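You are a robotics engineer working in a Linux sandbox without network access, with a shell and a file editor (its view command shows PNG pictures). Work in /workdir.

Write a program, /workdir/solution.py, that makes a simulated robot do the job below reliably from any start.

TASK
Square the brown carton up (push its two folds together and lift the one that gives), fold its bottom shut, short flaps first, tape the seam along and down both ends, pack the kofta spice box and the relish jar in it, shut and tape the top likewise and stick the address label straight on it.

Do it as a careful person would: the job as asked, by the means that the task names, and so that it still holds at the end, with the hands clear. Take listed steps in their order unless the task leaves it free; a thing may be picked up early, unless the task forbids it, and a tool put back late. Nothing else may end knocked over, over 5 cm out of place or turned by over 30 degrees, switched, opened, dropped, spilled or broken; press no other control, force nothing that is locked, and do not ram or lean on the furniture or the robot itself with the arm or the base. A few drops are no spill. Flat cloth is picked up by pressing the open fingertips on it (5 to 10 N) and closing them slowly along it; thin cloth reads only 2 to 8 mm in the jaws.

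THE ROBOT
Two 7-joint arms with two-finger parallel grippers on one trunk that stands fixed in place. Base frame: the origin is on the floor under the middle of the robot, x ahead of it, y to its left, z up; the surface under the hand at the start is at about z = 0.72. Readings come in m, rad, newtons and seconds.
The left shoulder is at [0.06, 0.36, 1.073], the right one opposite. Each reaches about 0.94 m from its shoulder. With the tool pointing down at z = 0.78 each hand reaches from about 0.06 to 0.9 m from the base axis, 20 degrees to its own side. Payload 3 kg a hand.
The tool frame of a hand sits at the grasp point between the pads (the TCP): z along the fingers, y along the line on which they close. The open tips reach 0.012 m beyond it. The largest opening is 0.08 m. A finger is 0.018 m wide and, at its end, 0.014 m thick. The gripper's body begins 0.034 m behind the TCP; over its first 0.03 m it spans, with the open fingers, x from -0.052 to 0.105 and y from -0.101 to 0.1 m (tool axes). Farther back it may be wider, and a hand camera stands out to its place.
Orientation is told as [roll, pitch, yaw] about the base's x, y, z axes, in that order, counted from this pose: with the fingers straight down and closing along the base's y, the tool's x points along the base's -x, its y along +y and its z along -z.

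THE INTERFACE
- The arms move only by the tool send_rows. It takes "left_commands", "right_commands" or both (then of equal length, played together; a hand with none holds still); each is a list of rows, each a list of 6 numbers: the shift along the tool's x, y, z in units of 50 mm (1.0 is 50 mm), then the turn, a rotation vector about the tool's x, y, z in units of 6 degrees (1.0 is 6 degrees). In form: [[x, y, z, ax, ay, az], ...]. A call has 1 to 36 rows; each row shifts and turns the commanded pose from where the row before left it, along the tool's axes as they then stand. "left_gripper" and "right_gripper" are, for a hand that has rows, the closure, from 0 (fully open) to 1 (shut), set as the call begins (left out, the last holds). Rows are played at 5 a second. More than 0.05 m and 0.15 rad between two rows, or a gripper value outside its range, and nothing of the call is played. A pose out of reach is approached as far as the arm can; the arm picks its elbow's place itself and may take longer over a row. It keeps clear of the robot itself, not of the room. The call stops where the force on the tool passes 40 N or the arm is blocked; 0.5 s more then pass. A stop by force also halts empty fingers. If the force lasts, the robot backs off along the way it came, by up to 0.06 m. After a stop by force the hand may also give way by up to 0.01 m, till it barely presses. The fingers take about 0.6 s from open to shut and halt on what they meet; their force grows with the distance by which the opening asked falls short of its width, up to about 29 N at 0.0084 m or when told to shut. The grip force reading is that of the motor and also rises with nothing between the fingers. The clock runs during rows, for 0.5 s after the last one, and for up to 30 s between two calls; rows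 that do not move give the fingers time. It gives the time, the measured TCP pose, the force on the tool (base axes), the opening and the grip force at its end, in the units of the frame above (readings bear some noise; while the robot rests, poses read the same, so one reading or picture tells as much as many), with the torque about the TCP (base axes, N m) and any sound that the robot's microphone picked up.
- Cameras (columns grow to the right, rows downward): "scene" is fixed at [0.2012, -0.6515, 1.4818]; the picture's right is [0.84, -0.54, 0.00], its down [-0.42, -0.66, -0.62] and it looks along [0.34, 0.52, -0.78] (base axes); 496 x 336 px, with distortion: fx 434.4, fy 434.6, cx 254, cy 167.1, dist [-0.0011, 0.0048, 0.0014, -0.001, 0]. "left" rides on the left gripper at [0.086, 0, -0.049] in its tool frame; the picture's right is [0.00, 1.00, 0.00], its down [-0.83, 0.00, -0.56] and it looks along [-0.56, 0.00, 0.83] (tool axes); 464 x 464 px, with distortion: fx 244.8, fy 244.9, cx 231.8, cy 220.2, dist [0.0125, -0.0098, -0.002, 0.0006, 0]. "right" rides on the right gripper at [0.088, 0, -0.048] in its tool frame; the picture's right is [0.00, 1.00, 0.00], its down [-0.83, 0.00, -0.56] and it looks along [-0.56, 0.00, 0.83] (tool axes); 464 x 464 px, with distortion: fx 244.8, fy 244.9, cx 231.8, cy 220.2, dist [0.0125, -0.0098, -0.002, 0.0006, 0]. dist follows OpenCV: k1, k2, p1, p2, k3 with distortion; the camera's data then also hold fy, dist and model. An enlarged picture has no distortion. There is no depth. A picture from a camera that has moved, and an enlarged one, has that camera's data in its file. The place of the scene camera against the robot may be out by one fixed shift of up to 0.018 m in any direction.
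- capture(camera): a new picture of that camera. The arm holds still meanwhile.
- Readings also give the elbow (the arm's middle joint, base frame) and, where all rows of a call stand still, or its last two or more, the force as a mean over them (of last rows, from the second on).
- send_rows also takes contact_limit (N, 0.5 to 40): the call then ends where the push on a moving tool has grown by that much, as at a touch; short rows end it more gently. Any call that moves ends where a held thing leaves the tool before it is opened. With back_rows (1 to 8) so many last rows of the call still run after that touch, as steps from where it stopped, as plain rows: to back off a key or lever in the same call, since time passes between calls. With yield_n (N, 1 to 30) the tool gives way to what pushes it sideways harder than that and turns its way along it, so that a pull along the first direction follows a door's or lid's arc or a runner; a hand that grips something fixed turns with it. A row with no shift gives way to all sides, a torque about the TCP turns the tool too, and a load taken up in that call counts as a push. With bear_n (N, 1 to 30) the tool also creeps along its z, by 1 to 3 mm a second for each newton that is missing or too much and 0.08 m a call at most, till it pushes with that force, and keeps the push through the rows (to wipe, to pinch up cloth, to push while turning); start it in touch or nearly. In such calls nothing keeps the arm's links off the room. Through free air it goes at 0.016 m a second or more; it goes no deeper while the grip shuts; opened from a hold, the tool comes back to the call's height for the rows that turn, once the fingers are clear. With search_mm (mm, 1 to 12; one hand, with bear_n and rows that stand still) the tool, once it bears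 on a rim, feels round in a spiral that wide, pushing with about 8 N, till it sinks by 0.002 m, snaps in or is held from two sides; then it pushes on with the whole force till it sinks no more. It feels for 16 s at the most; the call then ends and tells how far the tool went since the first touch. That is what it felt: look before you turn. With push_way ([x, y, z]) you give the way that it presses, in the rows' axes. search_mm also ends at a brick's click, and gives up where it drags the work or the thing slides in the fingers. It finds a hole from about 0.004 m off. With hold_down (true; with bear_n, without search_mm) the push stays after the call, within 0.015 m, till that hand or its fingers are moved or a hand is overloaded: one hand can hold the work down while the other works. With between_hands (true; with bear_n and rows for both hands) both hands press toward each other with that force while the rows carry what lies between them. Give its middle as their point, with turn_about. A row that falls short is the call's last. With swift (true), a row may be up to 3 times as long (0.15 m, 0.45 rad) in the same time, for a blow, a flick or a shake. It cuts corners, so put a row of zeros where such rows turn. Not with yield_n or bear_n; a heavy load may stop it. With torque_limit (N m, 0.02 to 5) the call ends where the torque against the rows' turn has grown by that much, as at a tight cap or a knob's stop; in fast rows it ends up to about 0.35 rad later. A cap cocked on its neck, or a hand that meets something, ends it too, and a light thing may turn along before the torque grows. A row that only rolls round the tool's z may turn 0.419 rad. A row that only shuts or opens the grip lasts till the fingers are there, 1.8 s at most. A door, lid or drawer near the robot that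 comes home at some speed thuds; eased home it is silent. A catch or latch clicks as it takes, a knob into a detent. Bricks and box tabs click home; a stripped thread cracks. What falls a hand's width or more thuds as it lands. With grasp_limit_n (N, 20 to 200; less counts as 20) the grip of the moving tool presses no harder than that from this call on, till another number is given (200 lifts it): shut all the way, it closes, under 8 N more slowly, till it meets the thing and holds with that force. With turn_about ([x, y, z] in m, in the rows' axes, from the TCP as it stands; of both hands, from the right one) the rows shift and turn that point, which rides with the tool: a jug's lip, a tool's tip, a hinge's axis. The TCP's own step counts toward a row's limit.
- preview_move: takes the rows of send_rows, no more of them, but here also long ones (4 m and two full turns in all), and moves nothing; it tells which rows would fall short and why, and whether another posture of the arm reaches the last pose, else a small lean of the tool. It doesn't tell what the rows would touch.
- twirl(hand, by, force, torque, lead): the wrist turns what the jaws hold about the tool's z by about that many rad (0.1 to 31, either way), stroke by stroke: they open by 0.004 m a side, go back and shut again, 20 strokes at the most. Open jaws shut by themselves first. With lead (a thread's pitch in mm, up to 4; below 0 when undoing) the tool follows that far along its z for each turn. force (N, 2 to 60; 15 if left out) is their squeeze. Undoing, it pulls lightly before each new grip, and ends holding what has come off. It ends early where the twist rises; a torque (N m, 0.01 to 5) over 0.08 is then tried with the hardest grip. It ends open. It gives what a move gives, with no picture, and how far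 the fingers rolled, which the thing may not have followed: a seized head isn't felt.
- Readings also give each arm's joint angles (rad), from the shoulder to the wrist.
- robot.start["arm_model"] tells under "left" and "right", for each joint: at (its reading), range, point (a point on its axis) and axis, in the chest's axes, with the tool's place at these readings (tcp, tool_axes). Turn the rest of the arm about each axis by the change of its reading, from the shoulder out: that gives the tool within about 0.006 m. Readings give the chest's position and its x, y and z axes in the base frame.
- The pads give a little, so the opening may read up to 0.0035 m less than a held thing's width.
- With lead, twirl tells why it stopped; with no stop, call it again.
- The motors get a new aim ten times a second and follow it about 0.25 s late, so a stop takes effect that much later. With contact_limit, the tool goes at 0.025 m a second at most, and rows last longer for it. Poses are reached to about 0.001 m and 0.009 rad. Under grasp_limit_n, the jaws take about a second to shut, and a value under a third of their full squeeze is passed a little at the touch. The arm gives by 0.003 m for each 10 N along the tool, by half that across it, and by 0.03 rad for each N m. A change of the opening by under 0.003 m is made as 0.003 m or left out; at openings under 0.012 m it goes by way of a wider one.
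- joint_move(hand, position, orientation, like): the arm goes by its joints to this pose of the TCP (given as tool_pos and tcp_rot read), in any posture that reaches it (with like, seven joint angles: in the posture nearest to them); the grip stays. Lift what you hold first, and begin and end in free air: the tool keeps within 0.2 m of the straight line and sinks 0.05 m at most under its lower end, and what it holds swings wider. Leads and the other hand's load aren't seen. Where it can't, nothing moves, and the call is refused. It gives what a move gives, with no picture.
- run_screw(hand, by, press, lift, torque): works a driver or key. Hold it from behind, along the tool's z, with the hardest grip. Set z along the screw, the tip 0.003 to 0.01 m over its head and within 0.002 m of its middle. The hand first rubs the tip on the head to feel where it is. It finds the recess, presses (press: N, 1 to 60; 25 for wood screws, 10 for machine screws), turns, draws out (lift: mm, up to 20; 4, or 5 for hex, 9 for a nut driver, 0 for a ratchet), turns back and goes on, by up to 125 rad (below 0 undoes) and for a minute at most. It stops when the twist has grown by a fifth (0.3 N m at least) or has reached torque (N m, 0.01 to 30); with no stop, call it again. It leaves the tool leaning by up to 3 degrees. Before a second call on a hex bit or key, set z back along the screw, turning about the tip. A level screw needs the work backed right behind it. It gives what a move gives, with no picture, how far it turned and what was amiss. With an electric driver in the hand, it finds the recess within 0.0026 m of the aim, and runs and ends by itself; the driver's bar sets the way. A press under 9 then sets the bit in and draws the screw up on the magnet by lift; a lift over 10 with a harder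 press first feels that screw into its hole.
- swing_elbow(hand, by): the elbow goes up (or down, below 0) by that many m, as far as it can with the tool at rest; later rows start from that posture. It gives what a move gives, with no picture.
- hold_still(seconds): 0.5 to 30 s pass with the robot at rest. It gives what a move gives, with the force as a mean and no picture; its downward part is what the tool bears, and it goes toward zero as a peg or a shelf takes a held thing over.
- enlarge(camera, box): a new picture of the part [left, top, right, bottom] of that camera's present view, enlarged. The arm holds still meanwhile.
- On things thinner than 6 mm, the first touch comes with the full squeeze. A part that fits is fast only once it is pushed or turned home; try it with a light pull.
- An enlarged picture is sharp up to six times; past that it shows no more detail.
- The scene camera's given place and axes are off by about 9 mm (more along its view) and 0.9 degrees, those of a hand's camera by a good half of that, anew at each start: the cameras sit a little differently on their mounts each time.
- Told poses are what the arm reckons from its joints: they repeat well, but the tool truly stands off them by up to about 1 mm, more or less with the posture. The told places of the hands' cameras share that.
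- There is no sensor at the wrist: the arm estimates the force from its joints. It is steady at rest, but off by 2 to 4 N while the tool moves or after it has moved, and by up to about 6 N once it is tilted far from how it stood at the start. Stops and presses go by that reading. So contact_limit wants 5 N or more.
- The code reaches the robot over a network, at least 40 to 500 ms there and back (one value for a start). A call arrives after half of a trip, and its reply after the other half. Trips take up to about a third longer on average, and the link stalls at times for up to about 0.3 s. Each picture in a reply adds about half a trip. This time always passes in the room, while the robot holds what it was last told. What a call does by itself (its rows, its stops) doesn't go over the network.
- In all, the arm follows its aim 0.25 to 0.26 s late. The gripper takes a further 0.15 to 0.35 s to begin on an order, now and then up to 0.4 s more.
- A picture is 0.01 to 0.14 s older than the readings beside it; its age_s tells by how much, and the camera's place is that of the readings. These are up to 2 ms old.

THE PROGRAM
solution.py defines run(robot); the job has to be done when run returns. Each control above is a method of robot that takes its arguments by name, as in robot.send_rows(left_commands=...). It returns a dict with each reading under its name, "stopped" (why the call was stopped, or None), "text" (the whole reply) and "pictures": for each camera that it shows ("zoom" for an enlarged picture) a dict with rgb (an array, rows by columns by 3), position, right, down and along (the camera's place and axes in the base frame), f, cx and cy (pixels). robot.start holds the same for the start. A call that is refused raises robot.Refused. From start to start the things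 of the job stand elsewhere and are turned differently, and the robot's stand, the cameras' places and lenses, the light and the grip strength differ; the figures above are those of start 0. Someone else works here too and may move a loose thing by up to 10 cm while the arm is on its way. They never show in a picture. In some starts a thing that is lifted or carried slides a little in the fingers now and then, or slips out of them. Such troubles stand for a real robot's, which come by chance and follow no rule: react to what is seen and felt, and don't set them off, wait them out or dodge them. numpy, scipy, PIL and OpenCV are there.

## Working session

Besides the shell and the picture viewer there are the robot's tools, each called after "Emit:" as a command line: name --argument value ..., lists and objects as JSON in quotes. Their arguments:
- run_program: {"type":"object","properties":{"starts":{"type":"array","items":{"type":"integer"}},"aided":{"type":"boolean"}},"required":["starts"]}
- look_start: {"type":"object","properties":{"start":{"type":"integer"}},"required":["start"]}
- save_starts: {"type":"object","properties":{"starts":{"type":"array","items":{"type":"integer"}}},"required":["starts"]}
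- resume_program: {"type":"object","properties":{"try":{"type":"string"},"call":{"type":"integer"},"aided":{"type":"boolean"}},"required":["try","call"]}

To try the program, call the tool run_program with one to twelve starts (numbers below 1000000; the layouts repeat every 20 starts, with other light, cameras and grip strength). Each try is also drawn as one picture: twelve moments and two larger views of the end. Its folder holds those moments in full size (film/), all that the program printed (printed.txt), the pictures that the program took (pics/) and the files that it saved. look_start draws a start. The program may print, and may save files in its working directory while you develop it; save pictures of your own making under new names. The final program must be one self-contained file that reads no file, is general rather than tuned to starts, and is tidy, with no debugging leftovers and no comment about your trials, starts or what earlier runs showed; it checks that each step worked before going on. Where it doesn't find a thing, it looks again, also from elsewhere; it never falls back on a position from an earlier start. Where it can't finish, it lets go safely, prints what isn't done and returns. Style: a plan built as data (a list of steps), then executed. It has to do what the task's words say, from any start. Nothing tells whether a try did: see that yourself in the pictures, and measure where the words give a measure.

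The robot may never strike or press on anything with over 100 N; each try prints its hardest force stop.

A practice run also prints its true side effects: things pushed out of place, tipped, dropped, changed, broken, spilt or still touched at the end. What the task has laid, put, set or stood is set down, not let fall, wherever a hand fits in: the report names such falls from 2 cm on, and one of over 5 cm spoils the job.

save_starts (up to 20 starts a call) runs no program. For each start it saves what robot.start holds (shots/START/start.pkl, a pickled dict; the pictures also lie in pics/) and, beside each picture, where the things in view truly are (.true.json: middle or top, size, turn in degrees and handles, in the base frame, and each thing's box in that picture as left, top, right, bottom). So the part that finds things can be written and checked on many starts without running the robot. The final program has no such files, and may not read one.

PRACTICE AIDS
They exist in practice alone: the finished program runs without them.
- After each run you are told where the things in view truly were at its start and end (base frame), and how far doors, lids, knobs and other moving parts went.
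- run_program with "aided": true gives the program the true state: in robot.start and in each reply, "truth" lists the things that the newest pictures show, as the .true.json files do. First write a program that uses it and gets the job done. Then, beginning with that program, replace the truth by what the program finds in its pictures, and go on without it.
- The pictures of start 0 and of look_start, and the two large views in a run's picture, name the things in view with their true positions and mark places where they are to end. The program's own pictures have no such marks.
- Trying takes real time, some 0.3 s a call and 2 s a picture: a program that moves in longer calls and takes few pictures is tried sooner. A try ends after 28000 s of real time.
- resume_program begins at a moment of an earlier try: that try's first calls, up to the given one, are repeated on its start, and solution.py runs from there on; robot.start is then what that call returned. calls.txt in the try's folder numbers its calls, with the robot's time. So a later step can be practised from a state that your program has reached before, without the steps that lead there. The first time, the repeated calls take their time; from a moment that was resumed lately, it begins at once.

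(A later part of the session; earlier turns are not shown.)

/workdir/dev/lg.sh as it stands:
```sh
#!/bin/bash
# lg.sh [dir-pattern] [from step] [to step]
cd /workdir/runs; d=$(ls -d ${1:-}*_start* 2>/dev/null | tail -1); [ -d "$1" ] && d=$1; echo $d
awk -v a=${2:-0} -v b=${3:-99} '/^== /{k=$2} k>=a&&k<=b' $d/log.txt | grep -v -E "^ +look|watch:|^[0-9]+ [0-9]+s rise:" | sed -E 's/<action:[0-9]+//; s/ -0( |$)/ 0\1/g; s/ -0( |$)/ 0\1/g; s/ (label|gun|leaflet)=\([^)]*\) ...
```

```bash
cd /workdir/dev && cat src/f_poses.py src/p_pack.py
```

```text
# ---------------------------------------------------------------- where the hands go

DRIFT = 0.068                                                    # how far the carton slides while it is squared
GUN_GRIP = Pose(vec(-0.032, -0.0172, -0.003), FINGERS_DOWN)      # the hand, in the gun's axes


def pitched(way, pitch):
    """Tool axes with the fingers pointing that way and down by the pitch, one above the other."""
    return hand_axes(np.cross(Z, way), -way, 90 - pitch)


def squaring(base, angle, push, lift=0.0):
    """The fingertips at the two folds of the carton, which lies on a wall at `base` and is opened by the angle."""
    behind = CARD * sin(angle)
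    if angle > 45:                                               # the rising wall must miss the left gripper
        behind = max(behind, 0.038 + CARD * sin(angle) - (0.059 - CARD * cos(angle)) * cos(angle) / sin(angle))
    low = np.interp(angle, (15, 30, 50), (0.003, 0.0045, 0.006))
    left = base.at(push - LENGTH / 2 - behind, 0, TABLE + low)
    right = base.at(LENGTH / 2 + WIDTH * cos(angle) - push, 0, TABLE + CARD + WIDTH * sin(angle) + lift)
    return [Pose(point - R @ vec(-0.009, 0, TIP), R)
            for point, R in ((left, hand_axes(-base.along, lean=5)), (right, hand_axes(base.along, lean=4)))]


def drifted(flat, angle):
    """The carton is slid to the right as it opens, so that it has room to lean over to the left."""
    return flat.shifted(np.interp(angle, (30, 50, 90), (0, 0.04, 0.085)))


def roof_pinch(lying, shear):
    """The left hand round the edge of the lying carton's uppermost bottom flap."""
    edge = lying.at(WIDTH * cos(shear), -HEIGHT / 2 - FLAP, TABLE + 1.5 * CARD + WIDTH * sin(shear))
    R = pitched(lying.across, 45)
    return Pose(edge + R @ vec(0, 0.011, 0.010), R)


def lifted_by_roof(pinch, lying):
    """The way up from there, on which the carton swings round to hang."""
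    return [Pose(pinch.p + (Z + lying.across * 0.6) * rise, pitched(lying.across, pitch))
            for rise, pitch in ((0.08, 45), (0.12, 55), (0.15, 75), (0.15, 90))]


class Flap(NamedTuple):
    """An upper flap: the middle of its hinge, the way out of the carton and how far it is folded in."""
    hinge: np.ndarray
    out: np.ndarray
    angle: float

    @classmethod
    def of(cls, carton, rim, which, angle=0.0):
        out, short = heading(carton.yaw + 90 * (which - 1)), which in (FAR_END, NEAR_END)
        return cls(carton.at(z=rim - SHORT_DROP * short) + out * (END_HINGE if short else SIDE_HINGE), out, angle)

    def pinch(self, camera_side):
        """The fingers round the middle of the flap's edge."""
        way, _ = flap_ways(self.out, self.angle)
        return Pose(self.hinge + way * (FLAP - 0.011), hand_axes(np.cross(self.out, Z) * camera_side, -self.out, self.angle))

    def on_edge(self, angle, R, push=0.0015):
        """The fingertips' end face on the flap's edge."""
        way, _ = flap_ways(self.out, angle)
        return tip_at(self.hinge + way * FLAP + self.out * CARD / 2 + R[:, 2] * push, R)

    def on_face(self, angle, radius, R, face=1, gap=0.0):
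        """A fingertip on the flap's outer (1) or inner (-1) face."""
        way, normal = flap_ways(self.out, angle)
        return touching(self.hinge + way * radius + face * normal * (CARD / 2 + gap), face * normal, R)

    def beside_edge(self, angle, gap=0.0):
        """The side of the nearly upright fingers against the flap's edge."""
        way, _ = flap_ways(self.out, angle)
        return Pose(self.hinge + way * FLAP + self.out * (0.011 + gap), hand_axes(self.out, lean=8))


def gun_on(carton, rim, along, up, pitch):
    """The right hand when the gun's roller is at that place over the seam, its handle raised by the pitch."""
    nose = carton.along * cos(pitch) - Z * sin(pitch)
    axes = np.column_stack([nose, np.cross(-carton.across, nose), -carton.across])
    return Pose(carton.at(along, 0, rim + up) + axes @ (GUN_GRIP.p - GUN_ROLLER), axes @ GUN_GRIP.R)


def astride_seam(carton, rim, along):
    """The left hand with one open finger on each long flap."""
    return Pose(carton.at(along, 0, rim + 0.006), hand_axes(carton.along * np.sign(along)))


def label_held(carton, along, up, pitch):
    """The left hand with the label's near end at that place over the lid."""
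    return tip_at(carton.at(along, LABEL_ACROSS, LID + up), pitched(carton.along, pitch))


def gun_blocks(hand):
    """The gun in the hand, as boxes."""
    axes = hand.R @ GUN_GRIP.R.T
    origin = hand.p - axes @ GUN_GRIP.p - axes @ (Z * GUN_Z)
    return [Block(origin + axes @ b.centre, axes @ b.axes, b.half) for b in blocks_of("gun", Place(0, 0))]


def skimming(start, end):
    """The way from one pose of the hand to another on which the gun stays low; until it hangs, too low for its nose to droop."""
    poses = glide("right", start, end, 12)
    gaps = [np.interp(-pose.R[2, 2], (cos(70), cos(40)), (0.04, 0.003)) for pose in poses]
    return [pose.raised(TABLE + gap - min(block.points(1)[:, 2].min() for block in gun_blocks(pose))) for pose, gap in zip(poses, gaps)]


def squeezing(pivot, roll, push):
    """Both hands, nearly level, pressing on the long walls at the pivot (a place and its height)."""
    place, z = pivot
    up = turn(place.across, roll) @ Z
    poses = []
    for out, slant in ((place.across, 8 + roll / 6), (-place.across, 8)):
        fingers = -out * cos(slant) - up * sin(slant)
        camera = up * cos(slant) - out * sin(slant)
        R = np.column_stack([camera, np.cross(fingers, camera), fingers])
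        poses.append(tip_at(place.at(z=z) + out * (SIDE - push + 0.009 * abs(sin(slant))), R))
    return poses


def quarter_turn(start, end, corner, push=0.006):
    """The squeezed carton turned by 90 degrees, its lowest edge (along, below the pivot) just over the table."""
    pairs = [squeezing(start, -90, push)]
    for angle in np.linspace(0, 90, 16):
        place = Place(*(vec(*start[0]) + (vec(*end[0]) - start[0]) * angle / 90))
        pairs.append(squeezing((place, TABLE + 0.013 + corner[0] * sin(angle) + corner[1] * cos(angle)), angle - 90, push))
    return pairs + [squeezing(end, 0, push)]


def flip_turns(carton, goal):
    """Start, end and lowest edge of the two quarter turns that bring the inverted carton upright at the goal."""
    midway = goal._replace(yaw=min(goal.yaw, 12))
    return [((carton.shifted(-0.035), TABLE + 0.13), (midway.shifted(0.04), TABLE + END + 0.035), (END + 0.035, 0.13)),
            ((midway.shifted(0.002), TABLE + END + 0.02), (goal.shifted(0.02), TABLE + 0.087), (0.087, END + 0.02))]


def moving_grasps(name, place):
    """Ways to take a thing off the table, the plainest first."""
    if name == "gun":
        return [Pose(place.at(z=GUN_Z) + place.axes @ GUN_GRIP.p, place.axes @ GUN_GRIP.R)]
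    if name == "jar":
        return [Pose(place.at(z=TABLE + 0.055), hand_axes(heading(yaw))) for yaw in range(0, 360, 20)]
    return [Pose(place.at(along * end, 0, TABLE + 0.037), hand_axes(place.along * end, lean=lean))
            for along, lean in ((0, 0), (-0.015, 0), (0.015, 0), (-0.02, -25), (0.02, 15)) for end in (1, -1)]


def packing_grasp(name, place, camera_way, floor=0.0):
    """The hand on the jar or the box, leaning so that it can reach the carton's floor."""
    ahead, z, lean = (0.0, 0.052, 34) if name == "jar" else (0.005, 0.033, 34)
    return Pose(place.at(z=TABLE + floor + z) + camera_way * ahead, hand_axes(camera_way, lean=-lean))


def packing_grasps(name, place):
    ways = [heading(yaw) for yaw in range(0, 360, 20)] if name == "jar" else [place.along, -place.along]
    return [packing_grasp(name, place, way) for way in ways]


# ---------------------------------------------------------------- room to work in

@lru_cache
def hand_shape(opening):
    return np.concatenate([block.points() for block in hand_blocks(Pose(np.zeros(3), np.eye(3)), opening)])


def hand_points(poses, opening=0.0):
    return np.concatenate([pose.p + hand_shape(opening) @ pose.R.T for pose in poses])


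def face_points(faces):
    u, v = np.reshape(np.meshgrid(*[np.linspace(0, 1, 14)] * 2), (2, -1, 1))
    return np.concatenate([face[0] + u * (face[1] - face[0]) + v * (face[3] - face[0]) for face in faces])


def underside(*clouds):
    """The lowest of the points over each bit of the table."""
    points = np.concatenate(clouds)
    points = points[np.argsort(points[:, 2])]
    _, first = np.unique(np.floor(points[:, :2] / 0.012) @ (1, 1000), return_index=True)
    return points[first]


def placed(points, place):
    return place.at(z=0) + points @ place.axes.T


def clearance(points, blocks):
    """The least gap between the points and the blocks, up to 0.05."""
    low, high = points.min(0), points.max(0)
    near = [b for b in blocks if np.linalg.norm(b.centre - np.clip(b.centre, low, high)) < np.linalg.norm(b.half) + 0.05]
    return min([0.05] + [block.distance(points).min() for block in near])


def reach_margin(hand, poses):
    """How far the poses stay within the arm's reach, the wrist's turn and clear of the other arm's shoulder."""
    margins = []
    for pose in poses:
        stretch = np.linalg.norm(pose.wrist - SHOULDER[hand])
        twist = twist_and_lean(hand, pose)[0] - yaw_of(pose.p - SHOULDER[hand]) - (45 if hand == "right" else -45)
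        margins += [stretch - 0.3, 0.775 - stretch, (155 - abs(twist)) / 1000,
                    np.linalg.norm(pose.wrist - SHOULDER[hand] * (1, -1, 1)) - 0.195]
    return min(margins)


def sheet_room(*places):
    """The flat carton at those places, counted as thick so that an overlap with anything shows in full."""
    points = underside(*[face_points(lying_faces(place)) for place in places])
    return np.concatenate([points, points + Z * 0.022])


def corners_between(start, goal):
    """Where the flat carton turns the corner if it is slid first lengthwise, or first crosswise."""
    along, across, _ = (goal.at() - start.at()) @ start.axes
    return start.shifted(along), start.shifted(0, across)


def squaring_room():
    """What the hands and the carton sweep through while it is squared and stood up, in the flat carton's axes."""
    flat = Place(0, 0)
    lying = flat.shifted(DRIFT)
    pinch = roof_pinch(lying, 88)
    hands = [pose for angle in (2, 15, 30, 50, 90) for pose in squaring(drifted(flat, angle), angle, -0.01)]
    return np.concatenate([sheet_room(flat), underside(hand_points(hands + [pinch, pinch.moved(-Y * 0.045)], 0.056),
                                                       face_points(lying_faces((*lying, 110)) + lying_faces((*lying, 137))))])


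def standing_room():
    return underside(face_points(standing_faces((0, 0, 0, 75, *OPEN), RIM_INVERTED)),
                     face_points(standing_faces((0, 0, -35, 90, *OPEN), RIM_INVERTED)))


def taping_extremes(carton, rim):
    return [gun_on(carton, rim, *way) for way in ((0.14, -0.06, 84), (-0.133, 0, 40), (-0.133, -0.06, 58))]


def working_room(yaw):
    """The same for all that is done to the carton at its working place, which has that yaw."""
    carton = Place(0, 0, yaw)
    hands = [pose for turning in flip_turns(carton, carton) for pair in quarter_turn(*turning, -0.015)[1::4] for pose in pair]
    guns = taping_extremes(carton, RIM_UPRIGHT)
    return underside(hand_points(hands, 0.048), hand_points(guns, 0.022),
                     face_points(standing_faces((*carton, 90, *OPEN), RIM_INVERTED)),
                     *[block.points() for pose in guns for block in gun_blocks(pose)])

# ---------------------------------------------------------------- steps: packing and labelling

def now_inside(job, name):
    """Whether something new shows in the carton; it then counts as packed."""
    inside = interior(job.measure_standing(), job.carton)
    if changed_area(job.inside, inside) > 0.0005:
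        job.inside = inside
        job.seen_done.add(name)
    return name in job.seen_done


def pack(job, name, side):
    """The right hand stands the thing on the carton's floor, against the long wall on that side."""
    arms = job.arms
    arrange(job, name)
    arms.fly("left", ASIDE["left"])
    grasp = take(job, name, "right", packing_grasps)
    out = job.carton.across * side
    half = JAR_RADIUS if name == "jar" else BOX_SIZE[0] / 2
    pose = packing_grasp(name, job.carton.shifted(0, side * (WIDTH / 2 - half - 0.002)), out, FLOOR)
    inward = pose.moved(-out * 0.009)
    arms.go("right", grasp.raised(0.008), grasp.raised(0.024), grasp.raised(0.2), step=0.035)
    arms.fly("right", inward.raised(0.195), step=0.035, rest=1)
    arms.go("right", inward.raised(0.075), pose.raised(0.05), step=0.02)
    set_down(job, pose)
    arms.go("right", pose.raised(0.05), inward.raised(0.1), step=0.02)
    require(now_inside(job, name), f"the {name} is not in the carton")


def elbow_room(carton):
    """How far the left wrist stays from the right shoulder while it holds the label over the carton."""
    return np.linalg.norm(label_held(carton, -0.085, 0.034, 39).wrist - SHOULDER["right"])


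def push_ahead(job):
    """The open left fingers push the shut carton away from the robot, into the room that the gun needed."""
    arms, carton = job.arms, job.carton
    way = next((way for way in np.arange(0.02, 0.08, 0.01) if elbow_room(carton.shifted(way)) > 0.245), 0.08)

    def behind(along):
        return Pose(carton.at(along - END - 0.011, 0, job.rim - 0.018), hand_axes(-carton.along, lean=8))

    arms.fly_both([behind(-0.015).raised(0.12), PARK["right"]], (behind(-0.015), None), grips=(0, None))
    arms.go("left", behind(way), step=0.005, rest=1)
    arms.go("left", behind(way - 0.015))
    job.measure_standing(SHUT, carton.shifted(way))


def peel_label(job):
    """The left fingers take the label by its overhanging end and peel it off the feeder."""
    arms, label = job.arms, job.places["label"]
    arms.fly_both([tip_at(label.at(-0.1, 0, 0.98), pitched(label.along, 55)), PARK["right"]], grips=(0.55, 1), rest=1)
    label = job.seek("label", [job.look("left")], near=label)
    pinch = tip_at(label.at(0.017 - LABEL_LENGTH / 2, 0, LABEL_Z), pitched(label.along, 40))
    arms.fly("left", pinch.moved(Z * 0.1 - label.along * 0.04), pinch.moved(-label.along * 0.04), rest=1)
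    job.confirm("label", "left")
    arms.go("left", pinch, step=0.015, rest=1)
    arms.go("left", grip=1, rest=4)
    job.label_in_hand = True
    arms.go("left", *[pinch.moved(Z * up - label.along * back) for back, up in ((0.005, 0.01), (0.015, 0.03), (0.03, 0.06), (0.05, 0.12))],
            step=0.008, rest=1)
    view = job.look("left")
    job.label_in_hand = not view.share(view.white, label_faces(label)) > 0.5
    require(job.label_in_hand, "the label is still on the feeder")


def lay_label(job):
    """The left hand lays the label's free end on the lid, and lets go once the right pins it down."""
    arms, carton = job.arms, job.carton
    holding = partial(label_held, carton)

    def pinning(up):
        return touching(carton.at(0.022, LABEL_ACROSS - 0.004, LID + up), Z, hand_axes(heading(carton.yaw + 112), lean=-38))

    arms.rise("left", height=1.0)
    arms.fly("left", holding(-0.035, 0.17, 30), holding(-0.035, 0.1, 30), step=0.03, rest=2)
    arms.go("left", *[holding(*way) for way in ((-0.035, 0.06, 30), (-0.045, 0.045, 33), (-0.051, 0.03, 36), (-0.054, 0.018, 39))],
            step=0.006, spin=3, rest=1)
    with suppress(Trouble):
        beside = pinning(0.014).moved(-carton.across * 0.12)
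        arms.fly("right", beside.raised(0.12), beside, pinning(0.014))
        arms.go("right", pinning(-0.002), step=0.0015, contact_limit=8)
    arms.go("left", grip=0.9, rest=3)
    job.label_in_hand = False
    arms.go("left", holding(-0.07, 0.026, 39), holding(-0.085, 0.034, 39), step=0.006)
    arms.go("left", holding(-0.085, 0.1, 45).moved(carton.across * 0.1))
    arms.fly("left", PARK["left"])
    arms.go("right", arms.aim["right"].raised(0.06))


def press_label(job):
    """The right fingertips dab the label on: shut along its middle, then open along its sides."""
    arms, carton = job.arms, job.carton

    def dabbing(along, up):
        return tip_at(carton.at(along, LABEL_ACROSS, LID + up), hand_axes(-carton.along))

    for grip in (1, 0.52):
        arms.fly("right", dabbing(0.037, 0.06), dabbing(0.037, 0.015), grip=grip, rest=2)
        for along in np.arange(0.037, -0.06, -0.016):
            arms.go("right", dabbing(along, 0.008))
            with suppress(Trouble):
                arms.go("right", dabbing(along, -0.002), step=0.0013, rest=1, contact_limit=8)
            arms.go("right", dabbing(along, 0.008))
        arms.go("right", dabbing(-0.059, 0.06))
    views = job.measure_standing(SHUT)
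    on_lid = LABEL._replace(faces=partial(label_faces, z=LID))
    values, found = fit_outline(views, on_lid, job.carton.shifted(-0.014, LABEL_ACROSS), (0.02, 0.02, 10))
    require(found > 0.4 and abs(values[2] - job.carton.yaw) < 6, "the label doesn't lie straight on the lid")
    job.seen_done.add("label")
```

```bash
cd /workdir/dev && cat src/j_room.py src/k_erect.py
```

```text
# ---------------------------------------------------------------- steps: making room

def choose_spots(job):
    """Picks the places where the carton is squared, stood up and worked on: in reach and clear of what must stay."""
    fixed = job.blocks_besides("carton", "jar", "box")
    flat, sweep, sheet = job.carton, squaring_room(), sheet_room(Place(0, 0))

    def way_room(place):
        return clearance(placed(sheet, place), fixed)

    def for_squaring(place):
        left, right = zip(*[squaring(drifted(place, angle), angle, 0) for angle in (2, 90, 137)])
        pinch = roof_pinch(place.shifted(DRIFT), 88)
        pinches = [pinch.moved(-place.across * 0.04), *lifted_by_roof(pinch, place)]
        reach = min(reach_margin("left", [*left[:2], *pinches]), reach_margin("right", right))
        support = job.table_margin(np.array([place.at(along, -HEIGHT / 2) for along in (-0.12, 0.27)])) - 0.02
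        way = max(map(way_room, corners_between(flat, place))) + 0.008
        return min(clearance(placed(sweep, place), fixed), reach, support, way, 0.015) - 0.03 * place.distance(flat)

    def for_standing(place):
        reach = reach_margin("left", [Flap.of(place, RIM_INVERTED, LEFT_SIDE).pinch(-1).raised(0.05)])
        support = job.table_margin(place.at()) - 0.14
        return min(clearance(placed(stand, place), fixed), reach, support, 0.025) - 0.02 * place.distance(work)

    def for_working(place):
        reach = min(reach_margin("right", taping_extremes(place, RIM_INVERTED) + taping_extremes(place, RIM_UPRIGHT)),
                    reach_margin("left", [astride_seam(place, RIM_INVERTED, 0.05).raised(0.13)]))
        support = job.table_margin(place.at()) - 0.12
        room = clearance(place.at(z=0) + rooms[place.yaw], fixed)
        handle = np.linalg.norm((place.at(-0.332) - SHOULDER["right"])[:2]) - 0.11
        packing = 0.57 - np.linalg.norm((place.at() - SHOULDER["right"])[:2])
        return min(room, reach, support, handle, packing, 0.02) - 0.0004 * place.yaw - 0.02 * abs(place.y + 0.16)

    rooms, stand = {yaw: working_room(yaw) for yaw in (15, 20, 25, 30)}, standing_room()
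    work = max((Place(*p) for p in product(np.arange(0.45, 0.6, 0.01), np.arange(-0.25, -0.07, 0.015), rooms)), key=for_working)
    upend = max((Place(x, y, -90) for x, y in product(np.arange(0.44, 0.62, 0.02), np.arange(-0.24, 0, 0.02))), key=for_standing)
    square = max((flat.shifted(*shift) for shift in product(np.arange(-8, 9) * 0.015, np.arange(-12, 4) * 0.015)), key=for_squaring)
    corner = max(corners_between(flat, square), key=way_room)
    job.spots = {"flat": flat, "corner": corner, "square": square, "stand": upend, "work": work}
    job.needed = underside(sheet_room(flat, corner), placed(sweep, square), placed(stand, upend), work.at(z=0) + rooms[work.yaw])


def grasp_margin(job, name, hand, pose, blocks):
    """The room and reach that a hand has to spare when it takes the thing in that pose."""
    reach = reach_margin(hand, [pose, pose.raised(0.2)])
    margin = reach if reach < -0.01 else min(reach, 0.025, clearance(hand_points([pose], OPENING[name]), blocks))
    return margin - 0.015 * sum(pose.unlikeness(other) < 0.2 for other in job.barred)


def best_grasp(job, name, hand, poses):
    """The easiest of the poses, and its margin."""
    margins = [grasp_margin(job, name, hand, pose, job.blocks_besides(name)) for pose in poses]
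    efforts = [0.00004 * abs(twist_and_lean(hand, pose)[0] - (60 if hand == "right" else -70))
               + 0.1 * np.linalg.norm(pose.p - job.places[name].at()) for pose in poses]
    best = np.argmax(np.subtract(margins, efforts))
    return poses[best], margins[best]


def open_carton(job):
    return standing_block(job.carton if job.rim == RIM_UPRIGHT else job.spots["work"], RIM_UPRIGHT, 50)


def handy(job, name, place):
    """The margin with which the right hand can take the thing from that place when the carton stands open."""
    blocks = job.blocks_besides(name, "box", "carton") + [open_carton(job)]
    return max(grasp_margin(job, name, "right", pose, blocks) for pose in packing_grasps(name, place)[::2 if name == "jar" else 1])


def take(job, name, hand, grasps):
    """Looks at the thing from just above and shuts the fingers on it. Returns the grasp."""
    arms = job.arms
    pose, margin = best_grasp(job, name, hand, grasps(name, job.places[name]))
    require(margin > -0.008, f"the {hand} hand can't get at the {name}")
    arms.rise(hand)
    arms.fly(hand, pose.at_height(1.03), pose.raised(0.14), grip=1 - OPENING[name] / 0.08, rest=1)
    for height in (0.06, 0.0):
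        job.confirm(name, hand)
        pose = min(grasps(name, job.places[name]), key=pose.unlikeness)
        if arms.go(hand, pose.raised(height), rest=1, **({} if height else {"contact_limit": 12})):
            job.barred.append(pose)
            raise Trouble(f"the hand met something on its way down to the {name}")
    job.held = (name, hand, pose)
    arms.go(hand, grip=1, rest=4)
    del job.shapes[name]
    require(abs(arms.width(hand) - THICKNESS[name]) < 0.007, f"the {name} is not properly between the fingers")
    return pose


def release(job):
    (name, hand, _), job.held = job.held, None
    job.arms.go(hand, grip=1 - OPENING[name] / 0.08, rest=4)


def set_down(job, pose):
    """Lowers what is held until it stands, and lets go."""
    arms, (name, hand, _) = job.arms, job.held
    job.held = (name, hand, pose)
    if arms.aim[hand].p[2] > pose.p[2] + 0.04:
        arms.go(hand, pose.raised(0.035), step=0.03)
    with suppress(Trouble):
        arms.go(hand, pose.raised(-0.002), contact_limit=8)
    release(job)


def leeway(job, blocks):
    """How far the blocks keep from the room that the carton takes until it stands."""
    return 0.05 if job.rim else clearance(job.needed, blocks)


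def relocate(job, name):
    """Moves the jar or the box out of the way, if possible to where the right hand gets at it."""
    arms, others = job.arms, job.blocks_besides(name)
    fellow = job.places["box" if name == "jar" else "jar"]

    def freedom(place):
        points = np.concatenate([block.points(0.03) for block in blocks_of(name, place)])
        return min(leeway(job, blocks_of(name, place)), clearance(points, others), job.table_margin(points) - 0.005,
                   place.distance(fellow) - 0.09, 0.025)

    def releases(spot):
        turns = [turn(Z, spot.yaw - start.yaw + yaw) for yaw in range(0, 360, 60 if name == "jar" else 180)]
        return [Pose(spot.at() + T @ (grasp.p - start.at()), T @ grasp.R) for T in turns]

    def worth(spot):
        room = max(grasp_margin(job, name, hand, pose, others + [open_carton(job)]) for pose in releases(spot))
        apart = min(spot.distance(fellow), 0.16)
        return 3 * min(room, 0.012) + np.clip(handy(job, name, spot), 0, 0.02) + 0.1 * apart - 0.02 * spot.distance(start)

    spots = [Place(*p) for p in product(np.arange(0.34, 0.72, 0.03), np.arange(0.0, 0.46, 0.03), (0,) if name == "jar" else (0, 45, 90, 135))]
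    spots = [spot for spot in spots if freedom(spot) > 0.02] or [max(spots, key=freedom)]
    hand = max(HANDS, key=lambda hand: min(best_grasp(job, name, hand, moving_grasps(name, job.places[name]))[1], 0.006))
    arms.rise()
    arms.fly_both([PARK["left"] if hand == "left" else ASIDE["left"], PARK["right"]])
    grasp = take(job, name, hand, moving_grasps)
    start = job.places[name]
    spot = max(spots, key=worth)
    pose, _ = best_grasp(job, name, hand, releases(spot))
    lift = 0.095 if clearance(hand_points(glide(hand, grasp, pose), 0.08) + Z * 0.04, job.shapes["carton"]) > 0.01 else 0.21
    arms.go(hand, grasp.raised(0.008), grasp.raised(0.024), grasp.raised(lift), step=0.03)
    arms.fly(hand, pose.raised(lift), step=0.035)
    job.places[name] = spot
    set_down(job, pose)
    arms.go(hand, pose.raised(0.14), rest=1)
    job.seek(name, [job.look(hand)], near=spot)
    arms.rise(hand)


def misplaced(job, name):
    """Whether the thing stands in the way, or where it can't be taken for packing."""
    return leeway(job, job.shapes[name]) < 0.012 or handy(job, name, job.places[name]) < 0.006


def arrange(job, name):
    """Moves the thing if it is misplaced; before the box, the jar if that stands close to it."""
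    if name == "box" and misplaced(job, "box") and job.places["jar"].distance(job.places["box"]) < 0.125:
        relocate(job, "jar")
    if misplaced(job, name):
        relocate(job, name)


def room_is_clear(job):
    planned = job.spots and min(job.carton.distance(job.spots[spot]) for spot in ("flat", "square")) < 0.03
    return job.shear > 6 or planned and min(leeway(job, job.shapes[name]) for name in ("jar", "box")) > 0.006


def clear_room(job):
    """Decides where the work is to be done, and puts the jar and the box aside where needed."""
    choose_spots(job)
    arrange(job, "jar")
    arrange(job, "box")
    job.arms.fly_both([PARK[hand] for hand in HANDS])

# ---------------------------------------------------------------- steps: erecting the carton

def slide_flat(job):
    """Drags the flat carton, under the right fingertips, to where there is room to square it."""
    arms, flat, goal = job.arms, job.carton, job.spots["square"]
    way = [job.spots["corner"], goal] if flat.distance(goal) > 0.03 else [goal]

    def on_top(place, up=-0.005):
        return tip_at(place.at(0.075, 0, TABLE + 0.013 + up), hand_axes(-place.across))

    arms.rise()
    arms.fly("right", on_top(flat, 0.2), grip=0, rest=1)
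    job.confirm("carton", "right")
    arms.go("right", on_top(flat, 0.012))
    arms.go("right", on_top(flat), step=0.004, rest=1)
    arms.go("right", *map(on_top, way), step=0.01, spin=2, rest=1)
    job.note("carton", goal)
    job.find_carton()


def square_up(job):
    """Pushes the two folds together, lifts the one that gives and bends it past square, so that it stays."""
    arms, flat, start = job.arms, job.carton, job.shear
    lying = flat.shifted(DRIFT)

    def opening(angle):
        push = np.interp(angle, (4, 12, 20, 30, 45), (0.013, 0.009, 0.006, 0.004, 0.003))
        return squaring(drifted(flat, angle), angle, push, np.interp(angle, (20, 60, 85), (0, -0.001, -0.003)))

    def bearing_down(angle):
        return squaring(lying, angle, 0.003, np.interp(angle, (95, 120, 137), (-0.006, -0.003, -0.001)))[1]

    beside = squaring(flat, start, -0.008)
    arms.rise()
    arms.fly_both([pose.at_height(0.98) for pose in beside], [pose.raised(0.04) for pose in beside], grips=(0.3, 0.3), rest=1)
    values, found = fit_outline([job.look(hand) for hand in HANDS], LYING, (*flat, start), (0.01, 0.01, 5, 1), (20, 12, 7, 4))
    require(found > 0.25 and flat.distance(Place(*values[:3])) < 0.01, "the carton is not where it was")
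    require(not arms.go_both(beside, contact_limit=10), "a finger came down on the flat carton")
    job.shear = 20
    arms.go_both(opening(start), step=0.003, rest=2)
    arms.go_both(*[opening(angle) for angle in (*np.arange(3, 20, 1.5), *np.arange(21, 91, 3)) if angle > start], step=0.01)
    arms.go("right", bearing_down(84), step=0.002, rest=1)
    left = arms.aim["left"].moved(-flat.along * 0.025)
    arms.go("left", left, step=0.005)
    arms.go("left", left.moved(Z * 0.3 - flat.along * 0.05))
    arms.go("right", *map(bearing_down, np.linspace(87, 136, 17)), step=0.01, rest=2)
    arms.go("right", *[squaring(lying, angle, 0.002, 0.001)[1] for angle in np.linspace(133, 88, 12)], step=0.012)
    arms.go("right", arms.aim["right"].moved(flat.along * 0.02 + Z * 0.08))
    job.measure_lying(lying, 88)


def stand_up(job):
    """Lifts the lying carton by a flap, so that it swings bottom up, and stands it on its top flaps."""
    arms, lying = job.arms, job.carton
    pinch = roof_pinch(lying, job.shear)
    before = pinch.moved(-lying.across * 0.04)
    idle = ASIDE if yaw_of(before.wrist - SHOULDER["right"]) > 40 else PARK       # turns the shoulder's flat side to the left wrist
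    arms.fly_both([before.raised(0.13), idle["right"]], (before, None), grips=(0.5, 0))
    arms.go("left", pinch, step=0.015, rest=1)
    arms.go("left", pinch.raised(0.015), grip=1, step=0.003, rest=1)
    require(arms.width("left") > 0.0012, "the fingers missed the flap")
    rest = Flap.of(job.spots["stand"], RIM_INVERTED, LEFT_SIDE).pinch(-1)
    job.held = ("carton", "left", rest)
    arms.go("left", *lifted_by_roof(pinch, lying), step=0.015, spin=5)
    arms.fly("left", rest.raised(0.04), step=0.02, spin=6)
    set_down(job, rest)
    job.rim, job.shear = RIM_INVERTED, 77
    job.measure_standing(guess=job.spots["stand"])


def fold_short_flaps_together(job):
    """Both hands fold the bottom's short flaps in at once, which also trues the carton."""
    arms = job.arms
    flaps = job.flap(NEAR_END), job.flap(FAR_END)

    def pushing(angle, gap=0.0):
        radius = np.interp(angle, (20, 45, 90, 120), (0.06, 0.04, 0.029, 0.031))
        return [flap.on_face(angle, radius, hand_axes(flap.out, lean=55), gap=gap) for flap in flaps]

    ready = pushing(0, 0.03)
    arms.fly_both([Pose(pose.p + Z * 0.1 + flap.out * 0.03, hand_axes(flap.out, lean=30)) for pose, flap in zip(ready, flaps)],
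                  ready, grips=(1, 1))
    arms.go_both(*map(pushing, np.arange(0, 121, 5)), step=0.01, rest=3)
    arms.go_both(*map(pushing, (95, 70, 40)), step=0.015)
    arms.go_both([arms.aim[hand].moved(Z * 0.05 + flap.out * 0.05) for hand, flap in zip(HANDS, flaps)])
    job.shear = 88
    job.measure_standing((0, 60, 0, 60))


def turn_to_work(job):
    """Lifts the carton by a long flap and sets it down where the tape gun can run along it."""
    arms, goal = job.arms, job.spots["work"]
    flap = max(job.flap(RIGHT_SIDE), job.flap(LEFT_SIDE), key=lambda flap: flap.out @ (Y - X))
    pinch, rest = flap.pinch(1), Flap.of(goal, RIM_INVERTED, LEFT_SIDE, flap.angle).pinch(1)
    arms.fly_both([pinch.raised(0.07), PARK["right"]], grips=(0.6, 0))
    arms.go("left", pinch, step=0.02)
    arms.go("left", grip=1, rest=4)
    require(arms.width("left") > 0.0012, "the fingers missed the flap")
    job.held = ("carton", "left", rest)
    arms.go("left", pinch.raised(0.03), step=0.012)
    arms.fly("left", rest.raised(0.03), step=0.015, spin=5)
    set_down(job, rest)
    job.measure_standing(guess=goal)


def turn_over(job):
    """Both hands squeeze the carton and turn it upright, in two quarter turns."""
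    arms, goal = job.arms, job.spots["work"]
    turns = flip_turns(job.carton, goal)
    ready = squeezing(turns[0][0], -90, -0.015)
    arms.fly_both([pose.raised(0.2) for pose in ready], ready, grips=(0.4, 0.4))
    for start, end, corner in turns:
        first, *turning, last = quarter_turn(start, end, corner)
        arms.go_both(squeezing(start, -90, -0.015))
        arms.go_both(first, step=0.006, rest=1)
        arms.go_both(*turning, step=0.018, spin=7)
        arms.go_both([pose.raised(-0.005) for pose in last], step=0.002, contact_limit=7)
        arms.go_both(squeezing(end, 0, -0.015), step=0.01)
    job.rim = RIM_UPRIGHT
    arms.go_both(*[squeezing((goal, TABLE + up), roll, -0.025) for up, roll in ((0.09, 0), (0.12, -30), (0.15, -60), (0.18, -90), (0.32, -90))])
    job.measure_standing(OPEN, goal)
```

```bash
cd /workdir/dev && W=220 ./lg.sh 086_start2 12 16 | head -100; W=220 ./lg.sh 086_start0 19 21 | head -50; ls /workdir; ls /workdir/* -d | head -30
```

```text
086_start2
== 12 pack the relish jar (call 208)
209 516s pack:1666 |L 301 679 1103 F 0 -2 -1 w80.0 e29 tw-0.7 | = 
210 521s take:1277<pack:1667 |R 552 272 915 F 0 -1 -3 w71.6 e13 | = 
   drift right 2.7 1.1 3.2 0.51
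   fit confirm:1132<take:1279 [0.5511 0.2702 0.    ] 1.00
212 522s take:1281<pack:1667 |R 551 271 832 F 1 -2 0 w71.6 e13 | = 
   fit confirm:1132<take:1279 [0.5515 0.27   0.    ] 1.00
214 526s take:1281<pack:1667 |R 552 270 772 F 0 -2 0 w71.6 e14 | = 
215 529s take:1285<pack:1667 |R 552 270 772 F 0 -2 0 w50.8 e14 | =  inhand -11 0 16 t0
216 532s pack:1672 |R 551 269 971 F 0 -1 -4 w50.8 e12 | = 
217 536s pack:1673 |R 504 -195 969 F 2 1 -3 w50.8 e1 | = 
218 538s pack:1674 |R 508 -201 823 F -1 0 -1 w50.8 e1 | = 
219 540s set_down:1301<pack:1675 |R 508 -201 808 F 0 0 -2 w50.8 e1 | = 
220 542s set_down:1303<pack:1675 |R 508 -201 776 F 1 -1 1 w50.8 e1 | =  STOP stopped in row 1 (right hand): the force on the tool changed by as much as was asked; the 
221 544s release:1293<set_down:1304 |R 508 -201 776 F 1 -1 1 w72.0 e1 | = 
222 546s pack:1676 |R 506 -194 876 F 1 -1 -2 w72.0 e1 | = 
   drift left 0.2 -0.3 -3.4 0.42
   changed area 30.3 cm2
   cpu 4s  carton=(0.487,-0.161,29)[-1,0,0] jar=(0.552,0.270,0)[44,470] box=(0.417,0.186,43)[179,273,-76] sh 92 fl -51 1 -50 1 | c 448 -95 772 y29 t90 w88 t 0 0 -50 -50
== 13 fold the top's far short flap (call 227)
228 560s fold_short_flap:1628 |L 401 248 1083 F 0 -1 -1 w0.0 e3 |R 593 -101 983 F 2 0 -1 w0.0 e-7 | = 
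229 562s fold_short_flap:1629 |R 592 -100 912 F 2 0 1 w0.0 e-7 | = 
230 564s fold_short_flap:1630 |R 590 -102 907 F 2 2 7 w0.0 e-7 | = 
231 572s fold_short_flap:1631 |R 526 -148 829 F 5 2 4 w0.0 e-5 | c 443 -101 772 y29 t90 w88 t 0 95 -50 -50  *box 468 -140 744 y-61 t0 *jar 501 -206 755 y-34 t0
232 574s fold_short_flap:1631 |R 536 -142 808 F 0 -2 4 w0.0 e-5 | c 451 -95 772 y29 t90 w88 t 0 118 -50 -50  *box 476 -135 744 y-61 t0 *jar 509 -201 755 y-34 t0
233 578s fold_short_flap:1632 |R 543 -127 966 F 1 0 -1 w0.0 e-5 | c 451 -95 772 y29 t90 w88 t 0 62 -50 -50 
   cpu 3s  carton=(0.489,-0.161,29)[-2,1,-0] jar=(0.552,0.270,0)[43,471] box=(0.417,0.186,43)[178,274,-76] sh 92 fl -50 60 -50 92 | c 451 -95 772 y29 t90 w88 t 0 62 -50 -50
== 15 raise the top's long flaps (call 237)
238 588s raise_long_flaps:1645 |L 411 -18 872 F 0 -2 0 w0.0 e3 |R 566 -304 871 F 2 0 0 w0.0 e-11 | = 
239 592s raise_long_flaps:1646 |L 450 -88 899 F -2 2 0 w0.0 e4 |R 528 -234 898 F 5 -5 1 w0.0 e-5 | c 448 -90 772 y29 t90 w88 t 0 62 10 1  *box 473 -130 744 y-61 t0 *jar 506 -196 756 y-34 t0
240 594s raise_long_flaps:1647 |L 424 -40 882 F 2 -2 0 w0.0 e3 |R 554 -281 881 F 1 0 -2 w0.0 e-8 | c 448 -90 772 y29 t90 w88 t 0 62 -8 -18 
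   cpu 3s  carton=(0.486,-0.155,29)[-2,1,-0] jar=(0.552,0.270,0)[46,466] box=(0.417,0.186,43)[177,269,-76] sh 92 fl -18 64 -8 1 | c 448 -90 772 y29 t90 w88 t 0 62 -8 -18
== 16 fold the top's long flaps (call 245)
246 605s fold_long_flaps:1520 |L 470 -128 967 F 1 -3 -1 w79.6 e5 |R 561 -293 992 F 1 0 0 w0.0 e-6 tw-0.8 | = 
247 607s fold_long_flaps:1522 |L 471 -126 887 F 1 -3 -3 w79.6 e6 | = 
248 610s fold_long_flaps:1523 |L 471 -126 828 F 4 -3 1 w79.6 e7 | c 448 -89 772 y28 t90 w88 t 0 96 -8 -18 
249 613s fold_by_edge:1508<fold_long_flaps:1524 |R 539 -254 912 F 2 -1 0 w0.0 e-14 tw-0.8 | = 
250 615s fold_by_edge:1509<fold_long_flaps:1524 |R 537 -252 905 F 1 -4 6 w0.0 e-14 tw-0.8 | c 448 -89 772 y28 t90 w88 t 0 95 -8 -18 
251 621s fold_by_edge:1510<fold_long_flaps:1524 |R 495 -172 870 F 3 -2 6 w0.0 e-14 | c 448 -89 772 y29 t90 w87 t 0 96 -8 63 
252 623s fold_by_edge:1511<fold_long_flaps:1524 |R 501 -184 840 F -2 4 7 w0.0 e-17 | c 448 -90 772 y29 t90 w87 t 0 96 -9 90 
253 626s fold_long_flaps:1525 |L 471 -126 957 F 1 -2 -2 w79.6 e5 | c 448 -90 772 y29 t90 w87 t 0 90 -9 90 
254 629s fold_by_edge:1508<fold_long_flaps:1526 |L 440 -68 917 F 1 -1 -2 w0.0 e4 | = 
255 630s fold_by_edge:1509<fold_long_flaps:1526 |L 441 -71 909 F 2 -2 -2 w0.0 e4 | c 448 -90 773 y29 t90 w87 t 0 90 -9 90 
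256 636s fold_by_edge:1510<fold_long_flaps:1526 |L 477 -137 875 F 2 -2 2 w0.0 e8 | c 449 -90 772 y29 t90 w87 t 0 90 57 90 
257 638s fold_by_edge:1511<fold_long_flaps:1526 |L 471 -125 841 F 4 -6 4 w0.0 e13 j6:0.26 | c 449 -90 772 y29 t90 w87 t 0 90 87 90 
258 641s fold_long_flaps:1530 |L 460 -107 929 F 2 -3 -3 w0.0 e11 |R 512 -204 928 F 2 0 -2 w0.0 e-10 tw-0.7 | c 448 -90 772 y29 t90 w87 t 0 89 39 50 
   drift left 0.7 -1.1 2.0 0.37
   cpu 4s  carton=(0.487,-0.156,29)[-2,-0,-0] jar=(0.552,0.270,0)[46,466] box=(0.417,0.186,43)[177,269,-76] sh 92 fl 50 83 38 1 | c 448 -90 772 y29 t90 w87 t 0 89 39 50
086_start0
== 19 peel the label off (call 316)
317 721s peel_label:1702 |L 537 174 990 F 0 -1 3 w35.8 e-2 |R 450 -520 1082 F -2 -1 -2 w0.0 e3 | = 
319 725s peel_label:1705 |L 554 165 804 F -1 1 2 w35.8 e-63 j5:0.13 tw-1.1 | = 
   drift left 1.8 1.5 1.2 0.28
   fit confirm:1132<peel_label:1706 [  0.6314   0.1221 -27.5653] 0.85
321 727s peel_label:1707 |L 588 145 802 F -2 1 2 w35.8 e-67 j5:0.18 tw-1.1 | = 
322 729s peel_label:1708 |L 586 147 808 F -8 3 13 w5.1 e-67 j5:0.16 tw-1.1 | =  *label 634 122 801 y-118 t0
323 733s peel_label:1710 |L 543 168 922 F 0 -1 0 w0.3 e-58 tw-1.5 | =  *label 576 150 880 y-118 t51
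   share 0.07
   cpu 0s  carton=(0.517,-0.188,19)[0,1,0] jar=(0.431,0.329,0)[-100,560] box=(0.516,0.195,10)[72,349,81] sh 92 fl 88 90 90 90 | c 490 -117 772 y19 t90 w88 t 90 90 90 90
== 20 lay the label on the lid (call 325)
327 739s park:1095 |L 399 249 1079 F 1 1 0 w0.3 e-58 tw-2.2 |R 450 -520 1082 F -2 -2 -1 w0.0 e3 | =  *label 400 247 1022 y-45 t90
328 741s park:1095<take_stock:1853 |L 399 250 1080 F 0 0 -2 w0.3 e-58 tw-2.2 |R 450 -520 1080 F -1 -1 -1 w0.0 e3 | = 
329 743s park:1095<take_stock:1853 |L 401 251 1080 F 0 0 -1 w0.3 e-58 tw-2.2 |R 450 -520 1080 F -1 -1 -2 w0.0 e3 | = 
   cpu 0s  carton=(0.517,-0.188,19)[0,1,0] jar=(0.431,0.329,0)[-100,560] box=(0.516,0.195,10)[72,349,81] sh 92 fl 88 90 90 90 | c 490 -117 772 y19 t90 w88 t 90 90 90 90
dev
m0.png
m1.png
pics
runs
shots
solution.py
start0
/workdir/dev
/workdir/m0.png
/workdir/m1.png
/workdir/pics
/workdir/runs
/workdir/shots
/workdir/solution.py
/workdir/start0
```

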